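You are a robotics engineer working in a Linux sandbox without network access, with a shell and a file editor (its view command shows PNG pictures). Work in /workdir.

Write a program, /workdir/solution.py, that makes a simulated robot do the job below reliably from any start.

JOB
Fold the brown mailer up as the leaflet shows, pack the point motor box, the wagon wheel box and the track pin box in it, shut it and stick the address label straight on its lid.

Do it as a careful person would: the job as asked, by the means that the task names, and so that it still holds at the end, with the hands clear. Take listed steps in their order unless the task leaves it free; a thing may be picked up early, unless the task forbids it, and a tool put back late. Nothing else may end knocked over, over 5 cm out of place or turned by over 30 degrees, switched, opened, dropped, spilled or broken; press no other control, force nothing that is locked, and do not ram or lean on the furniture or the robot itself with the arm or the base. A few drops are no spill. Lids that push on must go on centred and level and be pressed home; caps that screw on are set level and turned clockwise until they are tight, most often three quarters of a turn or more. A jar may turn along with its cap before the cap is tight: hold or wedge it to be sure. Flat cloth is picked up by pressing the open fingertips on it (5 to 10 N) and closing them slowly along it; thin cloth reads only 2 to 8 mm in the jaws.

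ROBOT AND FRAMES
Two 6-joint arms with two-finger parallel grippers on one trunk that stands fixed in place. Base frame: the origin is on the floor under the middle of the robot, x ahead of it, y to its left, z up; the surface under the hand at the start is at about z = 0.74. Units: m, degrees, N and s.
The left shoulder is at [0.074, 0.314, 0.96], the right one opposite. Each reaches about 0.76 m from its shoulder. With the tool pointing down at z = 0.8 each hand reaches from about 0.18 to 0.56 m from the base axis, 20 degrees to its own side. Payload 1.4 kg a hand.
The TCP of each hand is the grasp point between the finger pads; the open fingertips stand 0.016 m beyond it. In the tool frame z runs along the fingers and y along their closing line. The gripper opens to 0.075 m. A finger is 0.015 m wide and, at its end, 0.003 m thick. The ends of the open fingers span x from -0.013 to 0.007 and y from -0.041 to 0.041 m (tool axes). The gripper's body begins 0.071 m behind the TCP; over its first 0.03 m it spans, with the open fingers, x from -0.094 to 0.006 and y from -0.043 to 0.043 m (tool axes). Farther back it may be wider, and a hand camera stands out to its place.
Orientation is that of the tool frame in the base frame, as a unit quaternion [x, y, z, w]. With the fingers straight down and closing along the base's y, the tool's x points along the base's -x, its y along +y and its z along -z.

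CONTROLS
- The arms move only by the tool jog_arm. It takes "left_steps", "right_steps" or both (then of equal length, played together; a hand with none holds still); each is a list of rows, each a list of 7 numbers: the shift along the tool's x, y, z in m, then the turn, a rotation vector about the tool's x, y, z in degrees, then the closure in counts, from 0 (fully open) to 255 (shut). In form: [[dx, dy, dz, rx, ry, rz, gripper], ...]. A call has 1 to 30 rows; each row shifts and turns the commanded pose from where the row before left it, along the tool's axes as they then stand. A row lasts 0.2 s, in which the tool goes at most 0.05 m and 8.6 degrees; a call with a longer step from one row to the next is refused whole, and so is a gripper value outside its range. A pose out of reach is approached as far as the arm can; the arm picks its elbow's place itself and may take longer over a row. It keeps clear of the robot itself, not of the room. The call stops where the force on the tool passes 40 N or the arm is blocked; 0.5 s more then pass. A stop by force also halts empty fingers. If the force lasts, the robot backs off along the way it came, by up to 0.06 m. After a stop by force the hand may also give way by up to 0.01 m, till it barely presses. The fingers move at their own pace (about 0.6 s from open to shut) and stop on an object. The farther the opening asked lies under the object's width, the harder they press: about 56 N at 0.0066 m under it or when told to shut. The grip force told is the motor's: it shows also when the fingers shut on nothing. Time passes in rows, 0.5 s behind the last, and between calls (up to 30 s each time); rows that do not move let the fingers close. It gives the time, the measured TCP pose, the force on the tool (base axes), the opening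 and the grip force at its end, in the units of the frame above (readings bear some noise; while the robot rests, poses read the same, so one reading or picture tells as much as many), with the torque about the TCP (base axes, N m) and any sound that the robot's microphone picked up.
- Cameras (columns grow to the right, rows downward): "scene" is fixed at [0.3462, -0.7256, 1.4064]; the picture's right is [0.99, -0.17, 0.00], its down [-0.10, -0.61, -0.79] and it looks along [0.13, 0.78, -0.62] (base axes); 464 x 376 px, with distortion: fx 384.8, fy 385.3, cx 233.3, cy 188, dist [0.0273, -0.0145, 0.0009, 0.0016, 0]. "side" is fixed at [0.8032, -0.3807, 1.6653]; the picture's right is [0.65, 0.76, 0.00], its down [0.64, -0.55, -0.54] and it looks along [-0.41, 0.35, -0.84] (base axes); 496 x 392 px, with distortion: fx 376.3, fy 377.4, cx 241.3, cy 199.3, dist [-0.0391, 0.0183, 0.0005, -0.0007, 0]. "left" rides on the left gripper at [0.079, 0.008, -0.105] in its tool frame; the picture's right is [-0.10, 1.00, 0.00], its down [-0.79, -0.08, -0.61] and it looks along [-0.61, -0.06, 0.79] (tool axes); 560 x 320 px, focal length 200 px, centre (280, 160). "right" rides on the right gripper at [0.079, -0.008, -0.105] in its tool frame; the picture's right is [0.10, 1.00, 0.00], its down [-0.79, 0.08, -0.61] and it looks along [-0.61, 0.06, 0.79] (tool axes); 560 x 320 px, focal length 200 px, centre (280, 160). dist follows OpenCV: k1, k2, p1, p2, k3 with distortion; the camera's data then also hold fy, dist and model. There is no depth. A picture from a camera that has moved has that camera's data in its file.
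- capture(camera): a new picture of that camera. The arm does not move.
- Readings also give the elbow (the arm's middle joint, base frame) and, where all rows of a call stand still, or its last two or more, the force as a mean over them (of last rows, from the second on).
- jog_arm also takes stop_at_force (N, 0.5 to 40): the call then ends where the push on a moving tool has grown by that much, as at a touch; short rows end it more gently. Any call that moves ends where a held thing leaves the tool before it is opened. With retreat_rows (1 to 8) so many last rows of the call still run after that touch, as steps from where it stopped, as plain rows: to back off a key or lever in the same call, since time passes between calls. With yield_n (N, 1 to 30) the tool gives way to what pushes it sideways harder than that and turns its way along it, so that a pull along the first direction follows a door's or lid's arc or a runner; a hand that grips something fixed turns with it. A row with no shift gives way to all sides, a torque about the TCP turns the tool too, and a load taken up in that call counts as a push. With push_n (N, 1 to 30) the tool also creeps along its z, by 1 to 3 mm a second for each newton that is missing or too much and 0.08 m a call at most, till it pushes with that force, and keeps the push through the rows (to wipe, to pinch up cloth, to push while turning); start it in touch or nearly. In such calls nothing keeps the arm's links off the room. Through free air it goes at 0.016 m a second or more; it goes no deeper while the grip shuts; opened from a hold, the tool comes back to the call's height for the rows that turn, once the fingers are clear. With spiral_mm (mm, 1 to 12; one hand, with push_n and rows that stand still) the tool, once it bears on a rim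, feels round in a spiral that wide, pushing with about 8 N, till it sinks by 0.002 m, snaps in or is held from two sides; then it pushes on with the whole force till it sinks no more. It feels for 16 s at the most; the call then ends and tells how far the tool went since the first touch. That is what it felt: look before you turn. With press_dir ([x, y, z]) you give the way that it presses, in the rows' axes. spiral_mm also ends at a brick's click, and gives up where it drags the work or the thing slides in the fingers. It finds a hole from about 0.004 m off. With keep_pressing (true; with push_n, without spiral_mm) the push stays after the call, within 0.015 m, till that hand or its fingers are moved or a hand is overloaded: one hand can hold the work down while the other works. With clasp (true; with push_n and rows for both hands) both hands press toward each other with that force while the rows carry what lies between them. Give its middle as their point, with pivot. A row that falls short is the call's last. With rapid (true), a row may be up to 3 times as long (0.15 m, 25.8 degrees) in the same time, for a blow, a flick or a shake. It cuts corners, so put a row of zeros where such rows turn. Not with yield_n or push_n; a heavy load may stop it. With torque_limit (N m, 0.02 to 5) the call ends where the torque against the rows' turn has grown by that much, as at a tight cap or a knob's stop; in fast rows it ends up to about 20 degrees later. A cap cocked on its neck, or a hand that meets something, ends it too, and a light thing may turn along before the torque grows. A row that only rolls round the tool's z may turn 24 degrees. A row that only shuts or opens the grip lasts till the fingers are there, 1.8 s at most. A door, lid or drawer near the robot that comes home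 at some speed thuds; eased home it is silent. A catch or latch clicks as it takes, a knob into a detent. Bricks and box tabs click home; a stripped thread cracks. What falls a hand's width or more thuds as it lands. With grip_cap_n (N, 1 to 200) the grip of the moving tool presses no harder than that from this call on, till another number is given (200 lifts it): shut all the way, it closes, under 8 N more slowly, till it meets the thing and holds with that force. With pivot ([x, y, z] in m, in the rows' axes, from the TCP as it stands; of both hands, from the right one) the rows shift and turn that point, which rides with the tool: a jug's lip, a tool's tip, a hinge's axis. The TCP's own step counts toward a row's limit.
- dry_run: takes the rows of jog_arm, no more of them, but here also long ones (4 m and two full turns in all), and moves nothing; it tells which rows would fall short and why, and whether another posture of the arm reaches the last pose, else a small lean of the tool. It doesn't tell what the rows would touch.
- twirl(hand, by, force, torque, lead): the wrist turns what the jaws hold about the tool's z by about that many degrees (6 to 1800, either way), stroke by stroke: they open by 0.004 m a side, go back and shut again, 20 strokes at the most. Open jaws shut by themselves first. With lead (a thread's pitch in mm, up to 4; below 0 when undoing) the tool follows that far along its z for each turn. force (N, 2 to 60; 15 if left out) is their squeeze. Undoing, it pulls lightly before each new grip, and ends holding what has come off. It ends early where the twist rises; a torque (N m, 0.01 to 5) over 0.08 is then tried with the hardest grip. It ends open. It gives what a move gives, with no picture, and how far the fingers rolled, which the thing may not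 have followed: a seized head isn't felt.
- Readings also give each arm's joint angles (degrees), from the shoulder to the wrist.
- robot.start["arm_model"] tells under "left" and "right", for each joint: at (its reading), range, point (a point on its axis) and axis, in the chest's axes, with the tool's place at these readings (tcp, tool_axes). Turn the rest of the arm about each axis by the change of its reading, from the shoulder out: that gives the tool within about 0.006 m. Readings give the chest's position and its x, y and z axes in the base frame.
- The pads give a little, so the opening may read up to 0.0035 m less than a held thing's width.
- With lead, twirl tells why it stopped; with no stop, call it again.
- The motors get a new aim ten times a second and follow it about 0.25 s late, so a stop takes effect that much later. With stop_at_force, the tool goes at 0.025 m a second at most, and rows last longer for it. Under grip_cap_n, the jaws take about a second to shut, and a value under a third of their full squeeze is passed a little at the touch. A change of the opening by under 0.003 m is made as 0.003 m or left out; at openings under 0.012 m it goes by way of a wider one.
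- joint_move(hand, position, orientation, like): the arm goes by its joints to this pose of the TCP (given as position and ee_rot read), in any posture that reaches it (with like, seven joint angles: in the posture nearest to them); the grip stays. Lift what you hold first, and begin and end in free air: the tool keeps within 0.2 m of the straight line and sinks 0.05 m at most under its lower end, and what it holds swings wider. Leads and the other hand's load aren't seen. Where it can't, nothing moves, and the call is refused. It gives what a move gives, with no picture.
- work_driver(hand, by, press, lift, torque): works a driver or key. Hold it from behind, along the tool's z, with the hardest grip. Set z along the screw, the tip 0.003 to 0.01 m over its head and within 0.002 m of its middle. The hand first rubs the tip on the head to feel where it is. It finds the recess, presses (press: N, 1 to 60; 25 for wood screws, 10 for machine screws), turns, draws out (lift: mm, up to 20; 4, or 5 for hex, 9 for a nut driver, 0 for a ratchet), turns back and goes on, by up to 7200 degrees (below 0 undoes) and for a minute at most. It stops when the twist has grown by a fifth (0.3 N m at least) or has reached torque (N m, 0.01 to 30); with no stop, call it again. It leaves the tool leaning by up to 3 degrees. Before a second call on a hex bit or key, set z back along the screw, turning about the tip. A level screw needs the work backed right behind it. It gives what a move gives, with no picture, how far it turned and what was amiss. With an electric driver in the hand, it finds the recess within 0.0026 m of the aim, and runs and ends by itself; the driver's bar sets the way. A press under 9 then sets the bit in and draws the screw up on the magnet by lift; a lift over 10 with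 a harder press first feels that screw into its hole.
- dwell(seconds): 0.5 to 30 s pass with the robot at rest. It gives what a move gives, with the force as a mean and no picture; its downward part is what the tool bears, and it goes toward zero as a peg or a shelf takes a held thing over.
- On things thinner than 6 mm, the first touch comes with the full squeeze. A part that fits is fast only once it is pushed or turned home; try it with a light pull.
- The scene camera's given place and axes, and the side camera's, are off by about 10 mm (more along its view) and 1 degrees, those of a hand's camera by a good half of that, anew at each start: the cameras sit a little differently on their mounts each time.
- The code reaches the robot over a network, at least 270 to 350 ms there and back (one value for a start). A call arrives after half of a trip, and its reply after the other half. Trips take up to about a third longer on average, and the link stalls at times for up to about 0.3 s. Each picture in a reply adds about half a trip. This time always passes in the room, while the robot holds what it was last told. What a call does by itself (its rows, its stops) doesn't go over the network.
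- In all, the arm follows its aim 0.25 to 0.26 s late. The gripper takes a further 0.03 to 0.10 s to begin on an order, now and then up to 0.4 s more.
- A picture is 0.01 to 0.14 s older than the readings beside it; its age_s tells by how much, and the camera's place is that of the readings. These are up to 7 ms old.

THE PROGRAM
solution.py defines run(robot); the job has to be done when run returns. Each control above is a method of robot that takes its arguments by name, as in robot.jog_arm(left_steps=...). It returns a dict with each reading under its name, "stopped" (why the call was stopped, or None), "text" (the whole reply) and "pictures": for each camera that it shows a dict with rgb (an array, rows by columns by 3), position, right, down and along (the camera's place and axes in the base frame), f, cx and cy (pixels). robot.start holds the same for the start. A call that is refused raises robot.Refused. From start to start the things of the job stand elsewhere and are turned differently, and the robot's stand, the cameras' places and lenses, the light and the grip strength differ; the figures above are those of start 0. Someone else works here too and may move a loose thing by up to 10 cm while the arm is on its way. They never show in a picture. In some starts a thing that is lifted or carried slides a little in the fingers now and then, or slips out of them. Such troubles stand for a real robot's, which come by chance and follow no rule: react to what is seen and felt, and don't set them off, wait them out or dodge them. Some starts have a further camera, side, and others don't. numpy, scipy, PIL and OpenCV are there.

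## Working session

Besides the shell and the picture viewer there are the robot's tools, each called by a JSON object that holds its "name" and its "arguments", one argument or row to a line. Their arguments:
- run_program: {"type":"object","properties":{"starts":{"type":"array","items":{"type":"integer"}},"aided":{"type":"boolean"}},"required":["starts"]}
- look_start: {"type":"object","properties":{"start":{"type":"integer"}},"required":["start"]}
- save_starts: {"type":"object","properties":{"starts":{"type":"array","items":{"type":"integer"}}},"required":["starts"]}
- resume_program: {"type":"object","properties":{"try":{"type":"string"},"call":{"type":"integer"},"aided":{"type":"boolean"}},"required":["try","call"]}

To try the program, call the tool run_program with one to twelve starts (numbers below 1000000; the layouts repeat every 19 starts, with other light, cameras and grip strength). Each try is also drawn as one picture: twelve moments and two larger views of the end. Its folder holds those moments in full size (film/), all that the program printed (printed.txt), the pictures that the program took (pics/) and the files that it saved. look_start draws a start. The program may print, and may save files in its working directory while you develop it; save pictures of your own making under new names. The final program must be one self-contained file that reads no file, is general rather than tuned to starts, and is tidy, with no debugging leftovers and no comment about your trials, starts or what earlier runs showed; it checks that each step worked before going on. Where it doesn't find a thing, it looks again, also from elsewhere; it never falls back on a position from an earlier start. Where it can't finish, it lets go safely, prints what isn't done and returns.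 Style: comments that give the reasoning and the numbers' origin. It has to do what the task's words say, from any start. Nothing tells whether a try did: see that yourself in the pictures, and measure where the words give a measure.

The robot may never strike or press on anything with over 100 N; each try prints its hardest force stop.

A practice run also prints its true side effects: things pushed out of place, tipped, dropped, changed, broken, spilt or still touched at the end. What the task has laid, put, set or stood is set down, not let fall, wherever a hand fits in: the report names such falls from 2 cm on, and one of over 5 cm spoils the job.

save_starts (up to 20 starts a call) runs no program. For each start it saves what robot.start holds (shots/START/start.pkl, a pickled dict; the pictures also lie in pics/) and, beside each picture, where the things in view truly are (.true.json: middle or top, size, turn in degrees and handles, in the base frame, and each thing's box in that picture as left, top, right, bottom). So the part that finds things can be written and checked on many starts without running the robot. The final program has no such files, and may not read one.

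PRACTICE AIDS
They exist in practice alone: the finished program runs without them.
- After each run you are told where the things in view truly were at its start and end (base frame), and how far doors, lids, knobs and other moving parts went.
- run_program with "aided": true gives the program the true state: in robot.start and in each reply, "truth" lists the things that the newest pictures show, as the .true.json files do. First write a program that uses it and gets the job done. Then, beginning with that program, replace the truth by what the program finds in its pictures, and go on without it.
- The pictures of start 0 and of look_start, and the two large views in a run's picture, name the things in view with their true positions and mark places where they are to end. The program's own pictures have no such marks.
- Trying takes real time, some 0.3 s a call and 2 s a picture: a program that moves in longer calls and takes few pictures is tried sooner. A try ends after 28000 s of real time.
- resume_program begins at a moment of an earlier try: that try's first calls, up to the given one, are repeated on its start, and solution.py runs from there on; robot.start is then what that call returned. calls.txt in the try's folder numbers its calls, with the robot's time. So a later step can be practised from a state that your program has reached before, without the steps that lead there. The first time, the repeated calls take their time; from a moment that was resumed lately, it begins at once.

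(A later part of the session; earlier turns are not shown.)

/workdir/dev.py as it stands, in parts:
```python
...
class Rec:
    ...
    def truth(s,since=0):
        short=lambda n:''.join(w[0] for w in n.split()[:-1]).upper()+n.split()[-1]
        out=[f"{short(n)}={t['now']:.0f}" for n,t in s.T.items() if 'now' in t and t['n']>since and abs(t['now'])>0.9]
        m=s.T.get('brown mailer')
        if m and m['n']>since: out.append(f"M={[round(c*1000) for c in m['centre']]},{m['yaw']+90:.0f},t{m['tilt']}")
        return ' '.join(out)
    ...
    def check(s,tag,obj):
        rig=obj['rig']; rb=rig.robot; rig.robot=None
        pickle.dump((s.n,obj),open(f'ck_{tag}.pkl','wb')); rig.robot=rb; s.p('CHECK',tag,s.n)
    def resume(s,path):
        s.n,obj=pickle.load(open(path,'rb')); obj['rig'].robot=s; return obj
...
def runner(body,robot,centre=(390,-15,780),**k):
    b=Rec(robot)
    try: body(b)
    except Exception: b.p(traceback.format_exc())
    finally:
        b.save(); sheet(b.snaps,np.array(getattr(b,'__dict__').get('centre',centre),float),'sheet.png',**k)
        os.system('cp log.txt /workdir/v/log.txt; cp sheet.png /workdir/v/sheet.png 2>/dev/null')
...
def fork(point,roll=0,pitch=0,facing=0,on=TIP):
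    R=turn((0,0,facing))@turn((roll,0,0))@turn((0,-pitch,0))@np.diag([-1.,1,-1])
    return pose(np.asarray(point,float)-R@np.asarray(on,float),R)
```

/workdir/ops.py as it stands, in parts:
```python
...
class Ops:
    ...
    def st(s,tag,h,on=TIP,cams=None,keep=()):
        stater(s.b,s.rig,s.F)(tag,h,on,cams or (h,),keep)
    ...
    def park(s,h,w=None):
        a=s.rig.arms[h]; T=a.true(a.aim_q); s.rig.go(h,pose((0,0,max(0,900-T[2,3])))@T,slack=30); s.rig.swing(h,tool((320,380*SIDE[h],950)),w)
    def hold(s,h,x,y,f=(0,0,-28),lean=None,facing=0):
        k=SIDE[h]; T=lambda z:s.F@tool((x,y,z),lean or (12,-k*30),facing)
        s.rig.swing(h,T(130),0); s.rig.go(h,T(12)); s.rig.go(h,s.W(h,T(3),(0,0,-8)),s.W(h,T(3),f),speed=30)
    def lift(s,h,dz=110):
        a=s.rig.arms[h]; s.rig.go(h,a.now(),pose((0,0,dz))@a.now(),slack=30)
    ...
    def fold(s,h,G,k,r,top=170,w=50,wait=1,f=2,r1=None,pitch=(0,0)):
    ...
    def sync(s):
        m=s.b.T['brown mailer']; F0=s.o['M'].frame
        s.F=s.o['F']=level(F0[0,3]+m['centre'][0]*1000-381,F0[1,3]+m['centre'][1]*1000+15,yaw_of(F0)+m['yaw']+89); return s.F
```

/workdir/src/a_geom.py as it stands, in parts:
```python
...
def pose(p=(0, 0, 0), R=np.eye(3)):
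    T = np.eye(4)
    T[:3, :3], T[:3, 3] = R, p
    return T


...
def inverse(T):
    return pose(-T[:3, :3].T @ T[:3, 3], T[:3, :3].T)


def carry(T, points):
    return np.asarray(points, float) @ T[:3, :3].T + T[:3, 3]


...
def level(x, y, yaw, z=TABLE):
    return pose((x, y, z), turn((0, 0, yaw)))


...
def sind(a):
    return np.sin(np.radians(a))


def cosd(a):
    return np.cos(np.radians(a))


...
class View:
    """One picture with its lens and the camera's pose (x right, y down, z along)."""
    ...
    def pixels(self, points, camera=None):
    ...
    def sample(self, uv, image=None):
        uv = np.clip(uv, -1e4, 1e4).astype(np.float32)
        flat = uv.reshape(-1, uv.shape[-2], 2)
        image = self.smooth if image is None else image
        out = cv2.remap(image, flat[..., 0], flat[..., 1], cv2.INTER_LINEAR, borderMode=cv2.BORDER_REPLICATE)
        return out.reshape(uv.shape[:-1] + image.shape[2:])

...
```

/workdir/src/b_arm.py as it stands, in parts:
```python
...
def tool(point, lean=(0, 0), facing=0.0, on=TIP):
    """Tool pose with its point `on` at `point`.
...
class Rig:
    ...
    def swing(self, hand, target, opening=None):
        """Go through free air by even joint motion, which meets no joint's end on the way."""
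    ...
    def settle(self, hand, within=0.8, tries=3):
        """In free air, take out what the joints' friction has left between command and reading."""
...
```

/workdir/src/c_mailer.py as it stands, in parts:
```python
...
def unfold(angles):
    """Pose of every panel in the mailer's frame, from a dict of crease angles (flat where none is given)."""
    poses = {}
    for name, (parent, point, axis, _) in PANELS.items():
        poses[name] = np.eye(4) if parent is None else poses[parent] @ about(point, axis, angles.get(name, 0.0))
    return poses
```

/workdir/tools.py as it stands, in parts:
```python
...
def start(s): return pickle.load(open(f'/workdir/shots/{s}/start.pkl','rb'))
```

View /workdir/start0/pics/000_side.png

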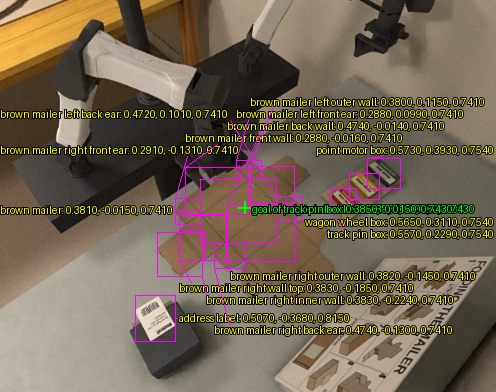

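```bash
cd /workdir && cat runs/034_start0/solution.py; cat runs/034_start0/log.txt | tail -40; cat runs/026_start0/solution.py; cat runs/028_start0/solution.py
```

```text
import sys; sys.path.insert(0,'/workdir')
from ops import *
def body(b):
    o=b.resume('/workdir/runs/028_start0/ck_ears.pkl'); s=Ops(b,o); rig=s.rig; s.st('s','left',cams=('side',)); F=s.sync()
    s.hold('right',35,-25,(-5,0,-30),(5,38),55); G=F@level(-56.5,-24,-90,0); h='left'; k=-1; r=72.6; L=rig.arms[h]; first=True
    for l,dl,p,d,f,w in ((10,0,8,9,11,50),(10,0,0,9,11,50),(5,0,0,9,11,74),(20,0,0,9,11,50),(10,-1,0,9,11,50),(10,1,0,9,11,50),(10,0,-8,9,11,60)):
        ON=np.array([3,w/2*k,16.])
        P=lambda y,z,a=0: G@fork((0,k*y,z),-k*(l+dl*a*.8),p,0,ON)
        W=lambda T,fy,fz: s.W(h,T,(0,k*fy,fz),ON,G)
        if first: rig.swing(h,P(r+6,110),w); first=False
        rig.go(h,(P(r+6,10),w),on=ON); rig.settle(h)
        rig.go(h,W(P(r+6,1),0,-d),speed=20,on=ON)
        z0=carry(inverse(G)@L.now(),ON)[2]+0.15*L.force[2]; out=[]
        def pr():
            b.capture(camera=h); q=carry(inverse(G)@L.now(),ON); a=b.T['front wall']['now']; out.append(f'{a:.0f}/{-q[1]*sind(-a)+(q[2]-z0)*cosd(a):.1f}'); return a
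        rig.go(h,W(P(r,z0),-f,-d),speed=30,on=ON); pr()
        A=lambda a,f=f,t=1.5: W(P(r*cosd(a),z0+r*sind(a),a),-f*cosd(a)-t*sind(a),-f*sind(a)+t*cosd(a))
        rig.go(h,A(0,t=0),A(3),speed=10,on=ON); pr()
        for a in (10,14,18,22,26):
            rig.go(h,A(a),speed=20,on=ON,slack=20)
            if pr()<3: break
        rig.go(h,P(r+8,30),on=ON,speed=150); pr(); b.p((l,dl,p,d,f,w),f'z0 {z0:.1f}',*out,b.truth(b.n-1))
def run(robot): runner(body,robot,size=250)
[180] s [-60.  395.1 210.3] [1.4 0.9 0. ] w0 M=[379, -14, 741],1,t0
(10, 0, 8, 9, 11, 50) z0 2.4 0/-0.4 2/0.7 7/0.9 10/1.2 -0/23.6 -0/25.1 RBear=89 LBear=88 M=[379, -14, 741],1,t0
(10, 0, 0, 9, 11, 50) z0 2.6 -0/-0.7 2/0.2 8/0.9 12/1.0 15/1.2 0/27.9 0/26.8 RBear=89 LBear=88 M=[379, -13, 741],1,t0
   NOTE 227 left hand out of reach, approa row 2 (row 2: the arm would meet the other arm; short by 0.003 m and 0.0 degrees)
   NOTE 229 left hand out of reach, approa row 1 (row 1: the arm would meet the other arm; short by 0.031 m and 1.0 degrees)
(5, 0, 0, 9, 11, 74) z0 2.3 -0/-0.7 -0/-0.6 -0/-0.6 -0/-0.6 RBear=89 LBear=88 M=[379, -13, 741],1,t0
(20, 0, 0, 9, 11, 50) z0 2.8 2/-2.8 4/-1.9 11/-1.1 15/-1.1 18/-0.9 22/-0.7 26/-0.4 8/16.9 Fwall=8 RBear=89 LBear=88 M=[379, -13, 741],1,t0
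   NOTE 261 left hand out of reach, approa row 1 (row 1: the arm would meet the other arm; short by 0.003 m and 3.0 degrees)
   NOTE 263 left hand out of reach, approa row 1 (row 1: the arm would meet the other arm; short by 0.003 m and 0.0 degrees)
   NOTE 265 left hand out of reach, approa row 1 (row 1: the arm would meet the other arm; short by 0.004 m and 1.0 degrees)
   NOTE 267 left hand out of reach, approa row 1 (row 1: the arm would meet the other arm; short by 0.004 m and 1.0 degrees)
(10, -1, 0, 9, 11, 50) z0 2.4 8/-9.7 12/-9.3 16/-8.6 16/-8.6 16/-8.6 17/-8.5 17/-8.5 20/-1.0 Fwall=20 RBear=89 LBear=88 M=[380, -13, 741],1,t0
(10, 1, 0, 9, 11, 50) z0 2.2 7/-8.9 11/-7.7 18/-6.1 21/-5.8 24/-4.9 28/-4.5 32/-3.0 12/12.5 Fwall=12 RBear=89 LBear=88 M=[380, -13, 741],1,t0
(10, 0, -8, 9, 11, 60) z0 3.8 12/-14.3 14/-12.6 20/-12.6 23/-11.1 27/-10.1 30/-10.0 34/-9.2 15/4.2 Fwall=15 RBear=89 LBear=88 M=[379, -12, 741],1,t0
import sys; sys.path.insert(0,'/workdir')
from dev import *
def body(b):
    o=b.resume('/workdir/runs/025_start0/ck_peeled.pkl'); rig=o['rig']; M=o['M']; F=M.frame; st=stater(b,rig,F); L,R=rig.arms['left'],rig.arms['right']
    h='left'; ON=np.array([3,15,16.]); X=0; z0=1.2
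    def edge(a,t,d=0,z=0):
        U=unfold({'left outer':a,'left top':t,'left inner':t})['left inner']
        return carry(U,(X,244-d,z)),U[:3,1],U[:3,2]
    P=lambda p,l=10,on=ON,pitch=0: F@fork(p,-l,pitch,0,on)
    G=lambda a,t,d=25,pitch=0,on=TIP: P(edge(a,t,d,1.5)[0]+UP*z0,min(90-a-2*t,50),on,pitch)
    rig.go(h,(P((X,262,40),50),30),P((X,255,6),50),P((X,222,5),50),on=ON); st('under',h,on=ON,cams=(h,),keep=(h,))
    rig.go(h,G(10,15,on=ON),(G(10,15),0),speed=40); rig.grasp(h,0); st('pinch',h,cams=(h,),keep=(h,))
    for a in (30,60,90,105):
        rig.go(h,G(a-10,5,pitch=10),G(a,5,pitch=10),speed=60,slack=15); st(f'a{a}',h,cams=(h,'side'))
    rig.go(h,G(90,8),G(75,8),G(60,8),speed=80); rig.grasp(h,30); rig.go(h,G(60,8)@pose((0,0,-45))); st('free',h,keep=('side',))
    b.check('up',o)
    # second pass
    def wall(a,r=62): return carry(unfold({'left outer':a})['left outer'],(X,HALF_Y+r,0))+UP*z0
    K=lambda p,l,w,pitch=15: (F@fork(p,-l,pitch,0,(3,w/2,16)),w)
    rig.go(h,K((X,200,110),50,0),K(wall(20,80),50,0),K(wall(30),50,0)); st('below',h,cams=(h,))
    rig.go(h,*[K(wall(a),50,0) for a in (45,60,75,90)],speed=60); st('upright',h,keep=('side',))
    for l,w,r in ((50,40,62),(35,60,62),(15,55,60),(0,50,55),(0,40,35),(0,22,25)):
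        rig.go(h,K(wall(90,r),l,w),speed=40); st(f'roll{l},{w}',h,on=(3,w/2,16),cams=(h,'side'),keep=('side',) if w in (60,50,22) else ())
    b.check('roll',o)
    rig.go(h,K(wall(90,25),0,12),speed=20); st('12',h,cams=(h,'side'))
    rig.play({h:[(L.aim_q,0)]}); st('shut',h,cams=(h,'side'),keep=(h,))
    rig.grasp(h,40); st('opened',h,cams=(h,'side'),keep=('side',))
def run(robot): runner(body,robot,size=250)
import sys; sys.path.insert(0,'/workdir')
from ops import *
def body(b):
    o=start_cal(b); s=Ops(b,o); F=s.F
    s.hold('right',10,0,(-4,0,-28),(-5,35)); G=F@level(-56.5,25,-90,0)
    s.peel('left',G,-1,72.6,f=12); s.lift('right'); s.hold('right',20,-60,lean=(0,40))
    s.fold('left',F@level(-56.5,55,-90,0),-1,72.6,top=155,f=5,r1=58,pitch=(0,20))
    s.st('front','left',cams=('side','scene'),keep=('side',)); s.lift('right'); s.park('left'); s.park('right')
    b.check('front',o)
    for h,g in (('left','right'),('right','left')):
        k=SIDE[h]; G=F@level(90,90*k,0,0)
        s.hold(g,90,-35*k,(0,4*k,-28)); s.peel(h,G,k,52); s.fold(h,G,k,52,top=160); s.lift(g)
        s.park(h); s.park(g)
    s.st('end','left',cams=('side','scene'),keep=('side','scene'))
    b.check('ears',o)
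def run(robot): runner(body,robot)
```

```bash
cd /workdir && cat > solution.py <<'EOF'
import sys; sys.path.insert(0,'/workdir')
from ops import *
def body(b):
    o=b.resume('/workdir/runs/028_start0/ck_ears.pkl'); s=Ops(b,o); rig=s.rig; s.st('s','left',cams=('side',)); F=s.sync()
    s.hold('right',35,-25,(-5,0,-30),(5,38),55); G=F@level(-56.5,-24,-90,0); h='left'; k=-1; r=72.6; L=rig.arms[h]; first=True
    for l,top,p,d,f,w in ((20,26,0,9,11,50),(20,26,0,9,11,50),(10,10,0,9,11,50),(20,26,0,9,11,50),(20,26,0,9,11,50)):
        ON=np.array([3,w/2*k,16.])
        P=lambda y,z,a=0: G@fork((0,k*y,z),-k*l,p,0,ON)
        W=lambda T,fy,fz: s.W(h,T,(0,k*fy,fz),ON,G)
        if first: rig.swing(h,P(r+6,110),w); first=False
        rig.go(h,(P(r+6,10),w),on=ON); rig.settle(h)
        rig.go(h,W(P(r+6,1),0,-d),speed=20,on=ON)
        z0=carry(inverse(G)@L.now(),ON)[2]+0.15*L.force[2]; out=[]
        def pr():
            b.capture(camera=h); q=carry(inverse(G)@L.now(),ON); a=b.T['front wall']['now']; out.append(f'{a:.0f}/{-q[1]*sind(-a)+(q[2]-z0)*cosd(a):.1f}'); return a
        rig.go(h,W(P(r,z0),-f,-d),speed=30,on=ON); pr()
        A=lambda a,f=f,t=1.5: W(P(r*cosd(a),z0+r*sind(a),a),-f*cosd(a)-t*sind(a),-f*sind(a)+t*cosd(a))
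        rig.go(h,A(0,t=0),A(3),speed=10,on=ON); pr()
        for a in range(10,top+1,4):
            rig.go(h,A(a),speed=20,on=ON,slack=20)
            if pr()<3: break
        else:
            rig.go(h,A(a/2,t=0),A(2,6,0),speed=25,on=ON)
        rig.go(h,P(r+10,12),on=ON,speed=60); a=pr(); b.p((l,top,p,d,f,w),f'z0 {z0:.1f}',*out,b.truth(b.n-1))
        if a>4: break
    assert b.T['front wall']['now']>3
    s.lift(h,40); s.lift('right',20); F=s.sync(); T=lambda z:F@tool((35,-45,z),(5,38),40); rig.go('right',T(12),s.W('right',T(3),(-3,0,-30)),speed=40)
    s.fold(h,F@level(-56.5,35,-90,0),-1,72.6,top=155,f=5,r1=58,pitch=(10,25),w=30)
    s.st('front','left',cams=('left','side','scene'),keep=('side','left')); F=s.sync()
    b.check('front',o)
    aw=b.T['front wall']['now']; assert aw>60
    def ear(h,top=160):
        k=SIDE[h]; n=h+' front ear'
        def P(a,r=48,u=36):
            U=unfold({'front':aw,n:a})[n]
            return s.F@fork(carry(U,(-56.5-r,k*(90+u),-5)),0,0,0)
        a0=b.T[n]['now']
        rig.swing(h,pose((0,0,90))@P(a0-25),0); rig.go(h,P(a0-25)); s.st('behind',h,keep=(h,))
        for t in (45,90,top):
            rig.go(h,*[P(a) for a in np.linspace(a0,t,6)],speed=60); a0=t; s.st(f'ear{t}',h)
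        rig.go(h,*[P(a) for a in np.linspace(top,60,5)],pose((0,0,70))@P(60)); s.st('off',h,keep=(h,))
    ear('left'); s.lift('right'); s.park('left'); s.park('right')
    s.hold('left',25,45,(-2,0,-25),(5,-38),-40); ear('right'); s.lift('left'); s.park('right'); s.park('left')
    s.st('end','left',cams=('side','scene'),keep=('side','scene')); s.sync()
    b.check('ears',o)
def run(robot): runner(body,robot,size=250)
EOF
```

```text
(no output)
```

{"name": "resume_program", "arguments": {
  "try": "028_start0",
  "call": 179,
  "aided": true
}}

```text
start 0: the program ran to its end; ended at 388 s after 78 calls; force stops 0; side effects: parcel is still touched; picture: runs/035_start0/film.png
truly, at the start (base frame, m): brown mailer middle [0.381, -0.015, 0.741], turned -89.0 degrees; point motor box middle [0.573, 0.393, 0.754], turned -5.0 degrees; brown mailer inside top [0.385, -0.015, 0.743], turned -89.0 degrees; wagon wheel box middle [0.565, 0.311, 0.754], turned -5.0 degrees; track pin box middle [0.557, 0.229, 0.754], turned -5.0 degrees; address label middle [0.507, -0.368, 0.815], turned -97.0 degrees; brown mailer right front ear middle [0.291, -0.131, 0.741], turned to -0.0 degrees (shut 90.0, open 0.0); brown mailer front wall middle [0.288, -0.016, 0.741], turned to 0.0 degrees (shut 90.0, open 0.0); brown mailer right outer wall middle [0.382, -0.145, 0.741], turned to -0.0 degrees (shut 90.0, open 0.0); brown mailer right wall top middle [0.383, -0.185, 0.741], turned to 0.0 degrees (shut 90.0, open 0.0); brown mailer right inner wall middle [0.383, -0.224, 0.741], turned to 0.0 degrees (shut 90.0, open 0.0); brown mailer right back ear middle [0.474, -0.13, 0.741], turned to 0.0 degrees (shut 90.0, open 0.0); brown mailer back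 wall middle [0.474, -0.014, 0.741], turned to -0.0 degrees (shut 90.0, open 0.0); brown mailer left front ear middle [0.288, 0.099, 0.741], turned to -0.0 degrees (shut 90.0, open 0.0); brown mailer left outer wall middle [0.38, 0.115, 0.741], turned to -0.0 degrees (shut 90.0, open 0.0); brown mailer left back ear middle [0.472, 0.101, 0.741], turned to 0.0 degrees (shut 90.0, open 0.0)
truly, at the end (base frame, m): brown mailer middle [0.378, -0.012, 0.741], turned -89.0 degrees; point motor box middle [0.573, 0.393, 0.754], turned -5.0 degrees; brown mailer inside top [0.382, -0.012, 0.743], turned -89.0 degrees; wagon wheel box middle [0.565, 0.311, 0.754], turned -5.0 degrees; track pin box middle [0.557, 0.229, 0.754], turned -5.0 degrees; address label middle [0.507, -0.368, 0.815], turned -97.0 degrees; brown mailer right back ear middle [0.471, -0.102, 0.767], turned to 88.8 degrees (shut 90.0, open 0.0); brown mailer right outer wall middle [0.379, -0.142, 0.742], turned to 0.0 degrees (shut 90.0, open 0.0); brown mailer back wall middle [0.471, -0.012, 0.741], turned to 0.0 degrees (shut 90.0, open 0.0); brown mailer right wall top middle [0.38, -0.182, 0.742], turned to -0.0 degrees (shut 90.0, open 0.0); brown mailer right front ear middle [0.288, -0.129, 0.745], turned to 0.0 degrees (shut 90.0, open 0.0); brown mailer front wall middle [0.286, -0.013, 0.746], turned to 6.4 degrees (shut 90.0, open 0.0); brown mailer right inner wall middle [0.38, -0.222, 0.742], turned to -0.0 degrees (shut 90.0, open 0.0); brown mailer right lid wing middle [0.563, -0.12, 0.742], turned to 0.1 degrees (shut 90.0, open 0.0); brown mailer left back ear middle [0.469, 0.079, 0.767], turned to 88.1 degrees (shut 90.0, open 0.0); brown mailer lid middle [0.563, -0.011, 0.742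], turned to -0.0 degrees (shut 90.0, open 0.0)
truly, parts that move: brown mailer right front ear turns from 90 (shut) to 0 (open) degrees: -0 at the start, -0 to -0 on the way, 0 at the end; brown mailer front wall turns from 90 (shut) to 0 (open) degrees: 0 at the start, 0 to 24.2 on the way, 6.4 at the end; brown mailer right outer wall turns from 90 (shut) to 0 (open) degrees: -0 at the start, -0 to -0 on the way, 0 at the end; brown mailer right wall top turns from 90 (shut) to 0 (open) degrees: 0 at the start, 0 to 0 on the way, -0 at the end; brown mailer right inner wall turns from 90 (shut) to 0 (open) degrees: 0 at the start, 0 to 0 on the way, -0 at the end; brown mailer right back ear turns from 90 (shut) to 0 (open) degrees: 0 at the start, 0 to 88.9 on the way, 88.8 at the end; brown mailer back wall turns from 90 (shut) to 0 (open) degrees: -0 at the start, -0 to -0 on the way, 0 at the end; brown mailer left front ear turns from 90 (shut) to 0 (open) degrees: -0 at the start, -0 to -0 on the way, 0 at the end
```

```bash
cd /workdir && cat v/log.txt
```

```text
[180] s [-60.  395.1 210.3] [1.4 0.9 0. ] w0 M=[379, -14, 741],1,t0
   NOTE 184 left hand out of reach, approa row 10 (row 10: the arm would meet the other arm; short by 0.009 m and 1.0 degrees)
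   NOTE 185 left hand out of reach, approa row 2 (row 2: the arm would meet the other arm; short by 0.022 m and 2.0 degrees)
   NOTE 186 left hand out of reach, approa row 2 (row 2: the arm would meet the other arm; short by 0.004 m and 0.0 degrees)
   NOTE 187 left hand out of reach, approa row 1 (row 1: the arm would meet the other arm; short by 0.006 m and 1.0 degrees)
   NOTE 192 left hand out of reach, approa row 1 (row 1: the arm would meet the other arm; short by 0.003 m and 0.0 degrees)
(20, 26, 0, 9, 11, 50) z0 111.8 0/-0.4 0/0.8 0/0.8 0/-98.1 RBear=89 LBear=88 M=[379, -14, 741],1,t0
(20, 26, 0, 9, 11, 50) z0 2.4 0/-0.7 1/0.9 7/1.3 -0/14.4 -0/9.2 RBear=89 LBear=88 M=[379, -13, 741],1,t0
(10, 10, 0, 9, 11, 50) z0 2.3 -0/-0.7 2/0.6 8/0.9 2/5.7 RBear=89 Fwall=2 LBear=88 M=[379, -13, 741],1,t0
(20, 26, 0, 9, 11, 50) z0 2.7 2/-2.1 3/-0.9 10/-1.1 14/-1.0 17/-0.2 20/-0.2 24/0.0 6/-1.0 RBear=89 Fwall=6 LBear=88 M=[379, -13, 741],1,t0
   NOTE 248 left hand out of reach, approa row 6 (row 6: the arm would meet the robot's body; short by 0.012 m and 2.0 degrees)
[251] fold [ 3.3 36.3 29.5] [-0.9  0.6  0.4] w30 RBear=89 Fwall=6 LBear=88 M=[378, -13, 741],1,t0
[254]   off [-62.4  32.2 123.5] [-0.6 -0.6 -0.4] w30 RBear=89 Fwall=6 LBear=88 M=[378, -13, 741],1,t0
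[257] front [-48.8  32.3 129.8] [-0.6 -0.6 -0.4] w30 RBear=89 Fwall=6 LBear=88 M=[378, -12, 741],1,t0
CHECK front 257
Traceback (most recent call last):
  File "/workdir/dev.py", line 55, in runner
    try: body(b)
         ~~~~^^^
  File "solution.py", line 31, in body
    aw=b.T['front wall']['now']; assert aw>60
                                        ^^^^^
AssertionError
```

```bash
cd /workdir && cat runs/026_start0/log.txt | head -30; cat runs/025_start0/solution.py
```

```text
[118] under [  0.3 225.7   4. ] [-0.9  0.  -0.1] w30 LIwall=2 LWtop=16 M=[381, -15, 741],0,t0
[121] pinch [  1.1 208.4  47.5] [ 0.3  0.6 -0.1] w2 LIwall=7 LWtop=25 LOwall=9 M=[381, -15, 741],0,t0
[124] a30 [ -7.4 202.   66.1] [-0.2  2.2 -1.6] w2 LIwall=1 LWtop=16 LOwall=24 M=[378, -13, 741],3,t0
[127] a60 [ -6.9 152.7 112.8] [ 0.4  0.7 -3.8] w2 LWtop=12 LOwall=58 M=[378, -12, 741],3,t0
[130] a90 [ -4.2  89.5 126.7] [ 0.1  3.1 -4.3] w2 LWtop=12 LOwall=88 M=[378, -12, 742],3,t0
[133] a105 [ -3.1  58.  121.6] [-0.4  3.3  0. ] w2 LWtop=12 LOwall=103 M=[378, -12, 741],3,t0
[139] free [  1.7 155.6 156.9] [-0.2 -0.9 -0.9] w30 LIwall=4 LWtop=18 LOwall=51 M=[381, -10, 741],1,t0
CHECK up 139
[141] below [ -0.  147.9  32.6] [ 0.   0.2 -1. ] w0 LIwall=4 LWtop=18 LOwall=51 M=[381, -10, 741],1,t0
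[145] upright [-1.1 97.7 61.9] [-0.4  0.1 -0.8] w0 LIwall=4 LWtop=18 LOwall=94 M=[381, -10, 741],1,t0
[148] roll50,40 [ 0.1 96.5 63. ] [ 0.8  1.1 -1.3] w40 LIwall=4 LWtop=18 LOwall=103 M=[381, -10, 741],1,t0
[151] roll35,60 [ 0.2 96.8 63.3] [ 0.9 -0.7 -0.9] w60 LIwall=5 LWtop=21 LOwall=111 M=[381, -10, 741],1,t0
[154] roll15,55 [ 2.4 93.  64.2] [-0.1  0.2  1.2] w55 LIwall=7 LWtop=25 LOwall=121 M=[381, -10, 741],1,t0
[157] roll0,50 [ 3.2 91.4 59. ] [-1.   0.7  1.2] w50 LIwall=6 LWtop=23 LOwall=134 M=[381, -10, 741],1,t0
[160] roll0,40 [ 6.8 84.  45.1] [-0.9  1.5 16.1] w40 LIwall=5 LWtop=27 LOwall=142 M=[381, -10, 741],1,t0
[163] roll0,22 [ 5.8 69.1 40.8] [-3.  -0.1 25.5] w22 LIwall=5 LWtop=26 LOwall=143 M=[381, -10, 741],1,t0
CHECK roll 163
[166] 12 [ 5.5 54.7 42.8] [-3.8 -3.8 23.2] w12 LIwall=4 LWtop=26 LOwall=142 M=[381, -10, 741],1,t0
[169] shut [ 1.7 87.4 29.3] [-1.2 -1.5  9.7] w0 LIwall=3 LWtop=16 LOwall=119 M=[381, -10, 741],1,t0
[172] opened [-0.1 94.3 28.1] [-0.6  1.7  1.6] w40 LIwall=3 LWtop=16 LOwall=139 M=[381, -10, 741],1,t0
import sys; sys.path.insert(0,'/workdir')
from dev import *
def body(b):
    o=start_cal(b); rig=o['rig']; M=o['M']; F=M.frame; st=stater(b,rig,F); L,R=rig.arms['left'],rig.arms['right']
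    T=lambda z:F@tool((0,-30,z),(15,30),0)
    rig.swing('right',T(60),0); rig.go('right',T(12)); rig.go('right',R.pressing(T(3),-UP*25),speed=30); st('hold','right',cams=('right',))
    h='left'; ON=np.array([3,30,16.]); X=0
    def edge(a,t,d=0,z=0):
        U=unfold({'left outer':a,'left top':t,'left inner':t})['left inner']
        return carry(U,(X,244-d,z)),U[:3,1],U[:3,2]
    P=lambda p,l=10,on=ON,pitch=0: F@fork(p,-l,pitch,0,on)
    W=lambda T,f,on=ON: L.pressing(T,F[:3,:3]@f,on)
    rig.swing(h,P((X,250,70)),60); rig.go(h,P((X,250,10))); rig.settle(h)
    rig.go(h,W(P((X,250,1)),(0,0,-4)),speed=20,on=ON); st('down',h,on=ON,cams=(h,))
    z0=carry(inverse(F)@L.now(),ON)[2]+0.1*L.force[2]
    rig.go(h,W(P((X,244,z0)),(0,-8,-3)),speed=30,on=ON); st('in',h,on=ON,cams=(h,))
    def A(t,f=6):
        p,al,n=edge(0,t); return W(P(p+UP*z0,10+t*.3),-f*al+.7*n)
    rig.go(h,A(1,8),speed=10,on=ON)
    for t in (8,16,24,32,40):
        rig.go(h,A(t-4),A(t),speed=30,on=ON); st(f't{t}',h,on=ON,cams=(h,),keep=(h,) if t==24 else ())
    rig.go(h,P(edge(0,40)[0]+(0,60,30),30),on=ON); st('off',h,on=ON,keep=('side',))
    b.check('peeled',o)
    assert b.T['left inner wall']['now']>8
    a0=b.T['left outer wall']['now']; t0=(b.T['left inner wall']['now']+b.T['left wall top']['now'])/2
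    G=lambda a,t,d=25,pitch=0: P(edge(a,t,d,1.5)[0]+UP*z0,min(90-a-2*t,50),TIP,pitch)
    rig.go(h,(G(a0,t0)@pose((0,0,-45)),40),G(a0,t0)); rig.grasp(h,0); st('pinch',h,cams=(h,),keep=(h,))
    for a in (30,60,90,105):
        rig.go(h,G(a-10,5,pitch=10),G(a,5,pitch=10),speed=60,slack=15); st(f'a{a}',h,cams=(h,'side'))
    rig.go(h,G(90,8),G(75,8),G(60,8),speed=80); rig.grasp(h,30); rig.go(h,G(60,8)@pose((0,0,-45))); st('free',h,keep=('side','scene'))
    b.check('up',o)
def run(robot): runner(body,robot)
```

```bash
cd /workdir && cat lay.py; python3 - <<'EOF'
from lay import *
import numpy as np, pickle
for s in range(19):
    t=truth(s)
    st=pickle.load(open(f'shots/{s}/start.pkl','rb'))
    m=t['brown mailer']; f=lambda n:(np.round(np.array(t[n]['centre'][:2])*1000).astype(int).tolist(),round(t[n]['yaw'])) if n in t else None
    print(s,np.round(np.array(m['centre'][:2])*1000).astype(int),round(m['yaw']+90),'box',f('wagon wheel box'),'lab',f('address label'),'side' in st['pictures'],np.round(np.array(st['pictures']['scene']['position'])*1000).astype(int))
EOF
```

```text
from dev import *
import json
def truth(s):
    T={}
    for f in glob.glob(f'/workdir/shots/{s}/pics/*.true.json'):
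        for t in json.load(open(f))['things']: T[t['name']]=t
    return T
if __name__=='__main__':
  for s in range(19):
    T=truth(s); m=T['brown mailer']; F=level(m['centre'][0]*1000,m['centre'][1]*1000,m['yaw']+90)
    st=pickle.load(open(f'shots/{s}/start.pkl','rb'))
    o=f"{s:2d} M({F[0,3]:.0f},{F[1,3]:4.0f},{yaw_of(F):3.0f}) "
    for n in ('point motor box','wagon wheel box','track pin box','address label'):
        if n in T:
            p=carry(inverse(F),np.array(T[n]['centre'])*1000); o+=f"{n[0]}({p[0]:4.0f},{p[1]:4.0f},{wrap(T[n]['yaw']-yaw_of(F),180):3.0f}) "
        else: o+=' '*17
    o+=str(np.round(np.array(st['pictures']['scene']['position'])*1000))+(' side' if 'side' in st['pictures'] else '')
    print(o)
0 [381 -15] 1 box ([565, 311], -5) lab ([507, -368], -97) True [ 346 -726 1406]
1 [280  33] 22 box ([318, 429], 14) lab ([411, -299], -113) True [ 856 -415 1553]
2 [381 -21] 0 box ([441, 376], -35) lab ([452, -401], -81) True [ 615 -688 1515]
3 [430 -65] -2 box ([631, 330], 9) lab ([527, -446], -95) True [ 202 -737 1456]
4 [418 -17] -7 box ([651, 374], -145) lab ([530, -363], -89) True [ 112  510 1689]
5 [361 -71] -27 box ([525, 252], 51) lab ([440, -477], -58) True [ 292 -804 1536]
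6 [265 -67] -21 box ([395, 328], 124) lab ([375, -424], -68) True [ 504 -622 1590]
7 [294  77] 12 box ([435, 462], 73) lab ([438, -267], -120) True [  836 -1233  1794]
8 [436  28] -3 box ([501, 432], -21) lab ([488, -339], -86) True [ 292 -559 1599]
9 [331 -71] -8 box ([550, 273], -46) lab ([418, -453], -86) True [ 850 -432 1640]
10 [404 -66] -19 box ([656, 272], 55) lab ([527, -417], -69) True [ 256 -587 1640]
11 [279 -20] 16 box ([443, 337], -83) lab ([382, -382], -94) True [ 356 -566 1685]
12 [387 -19] -6 box ([594, 360], 99) lab ([500, -393], -67) True [ 166 -552 1624]
13 [427 -17] 5 box ([469, 382], 107) lab ([546, -371], -90) True [ 278 -554 1654]
14 [249 -17] -12 box ([439, 354], 2) lab ([357, -433], -68) True [ 191 -658 1588]
15 [261 -16] 7 box ([325, 370], 97) lab ([364, -367], -69) True [ 690 -532 1590]
16 [250  27] 17 box ([355, 419], -22) lab ([400, -355], -96) True [ 722 -984 1557]
17 [ 442 -122] -16 box ([560, 258], 111) lab ([525, -422], -117) True [ -161 -1285  1837]
18 [308  26] 1 box ([434, 416], 99) lab ([415, -319], -116) True [ 732 -456 1619]
```

```bash
cd /workdir && python3 - <<'EOF'
from lay import *
tiles=[]
for s in (14,16,1,6,17,7):
    st=pickle.load(open(f'shots/{s}/start.pkl','rb')); v=View(st['pictures']['side'])
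    xs=np.arange(900,0,-2.2); ys=np.arange(600,-600,-2.2)
    X=np.stack(np.meshgrid(xs,ys,indexing='ij')+(np.full((len(xs),len(ys)),741.),),-1)
    im=v.sample(v.pixels(X)); im=(255*(np.clip(im,0,255)/255)**.8).astype(np.uint8)
    for x in range(100,900,100): cv2.putText(im,str(x),(2,int((900-x)/2.2)+4),0,.35,(255,255,0),1); cv2.line(im,(28,int((900-x)/2.2)),(38,int((900-x)/2.2)),(255,255,0))
    cv2.putText(im,str(s),(250,14),0,.5,(255,255,0),1); tiles.append(im)
cv2.imwrite('v/a.png',np.vstack([np.hstack(tiles[:3]),np.hstack(tiles[3:])])[...,::-1])
EOF
```

```text
(no output)
```

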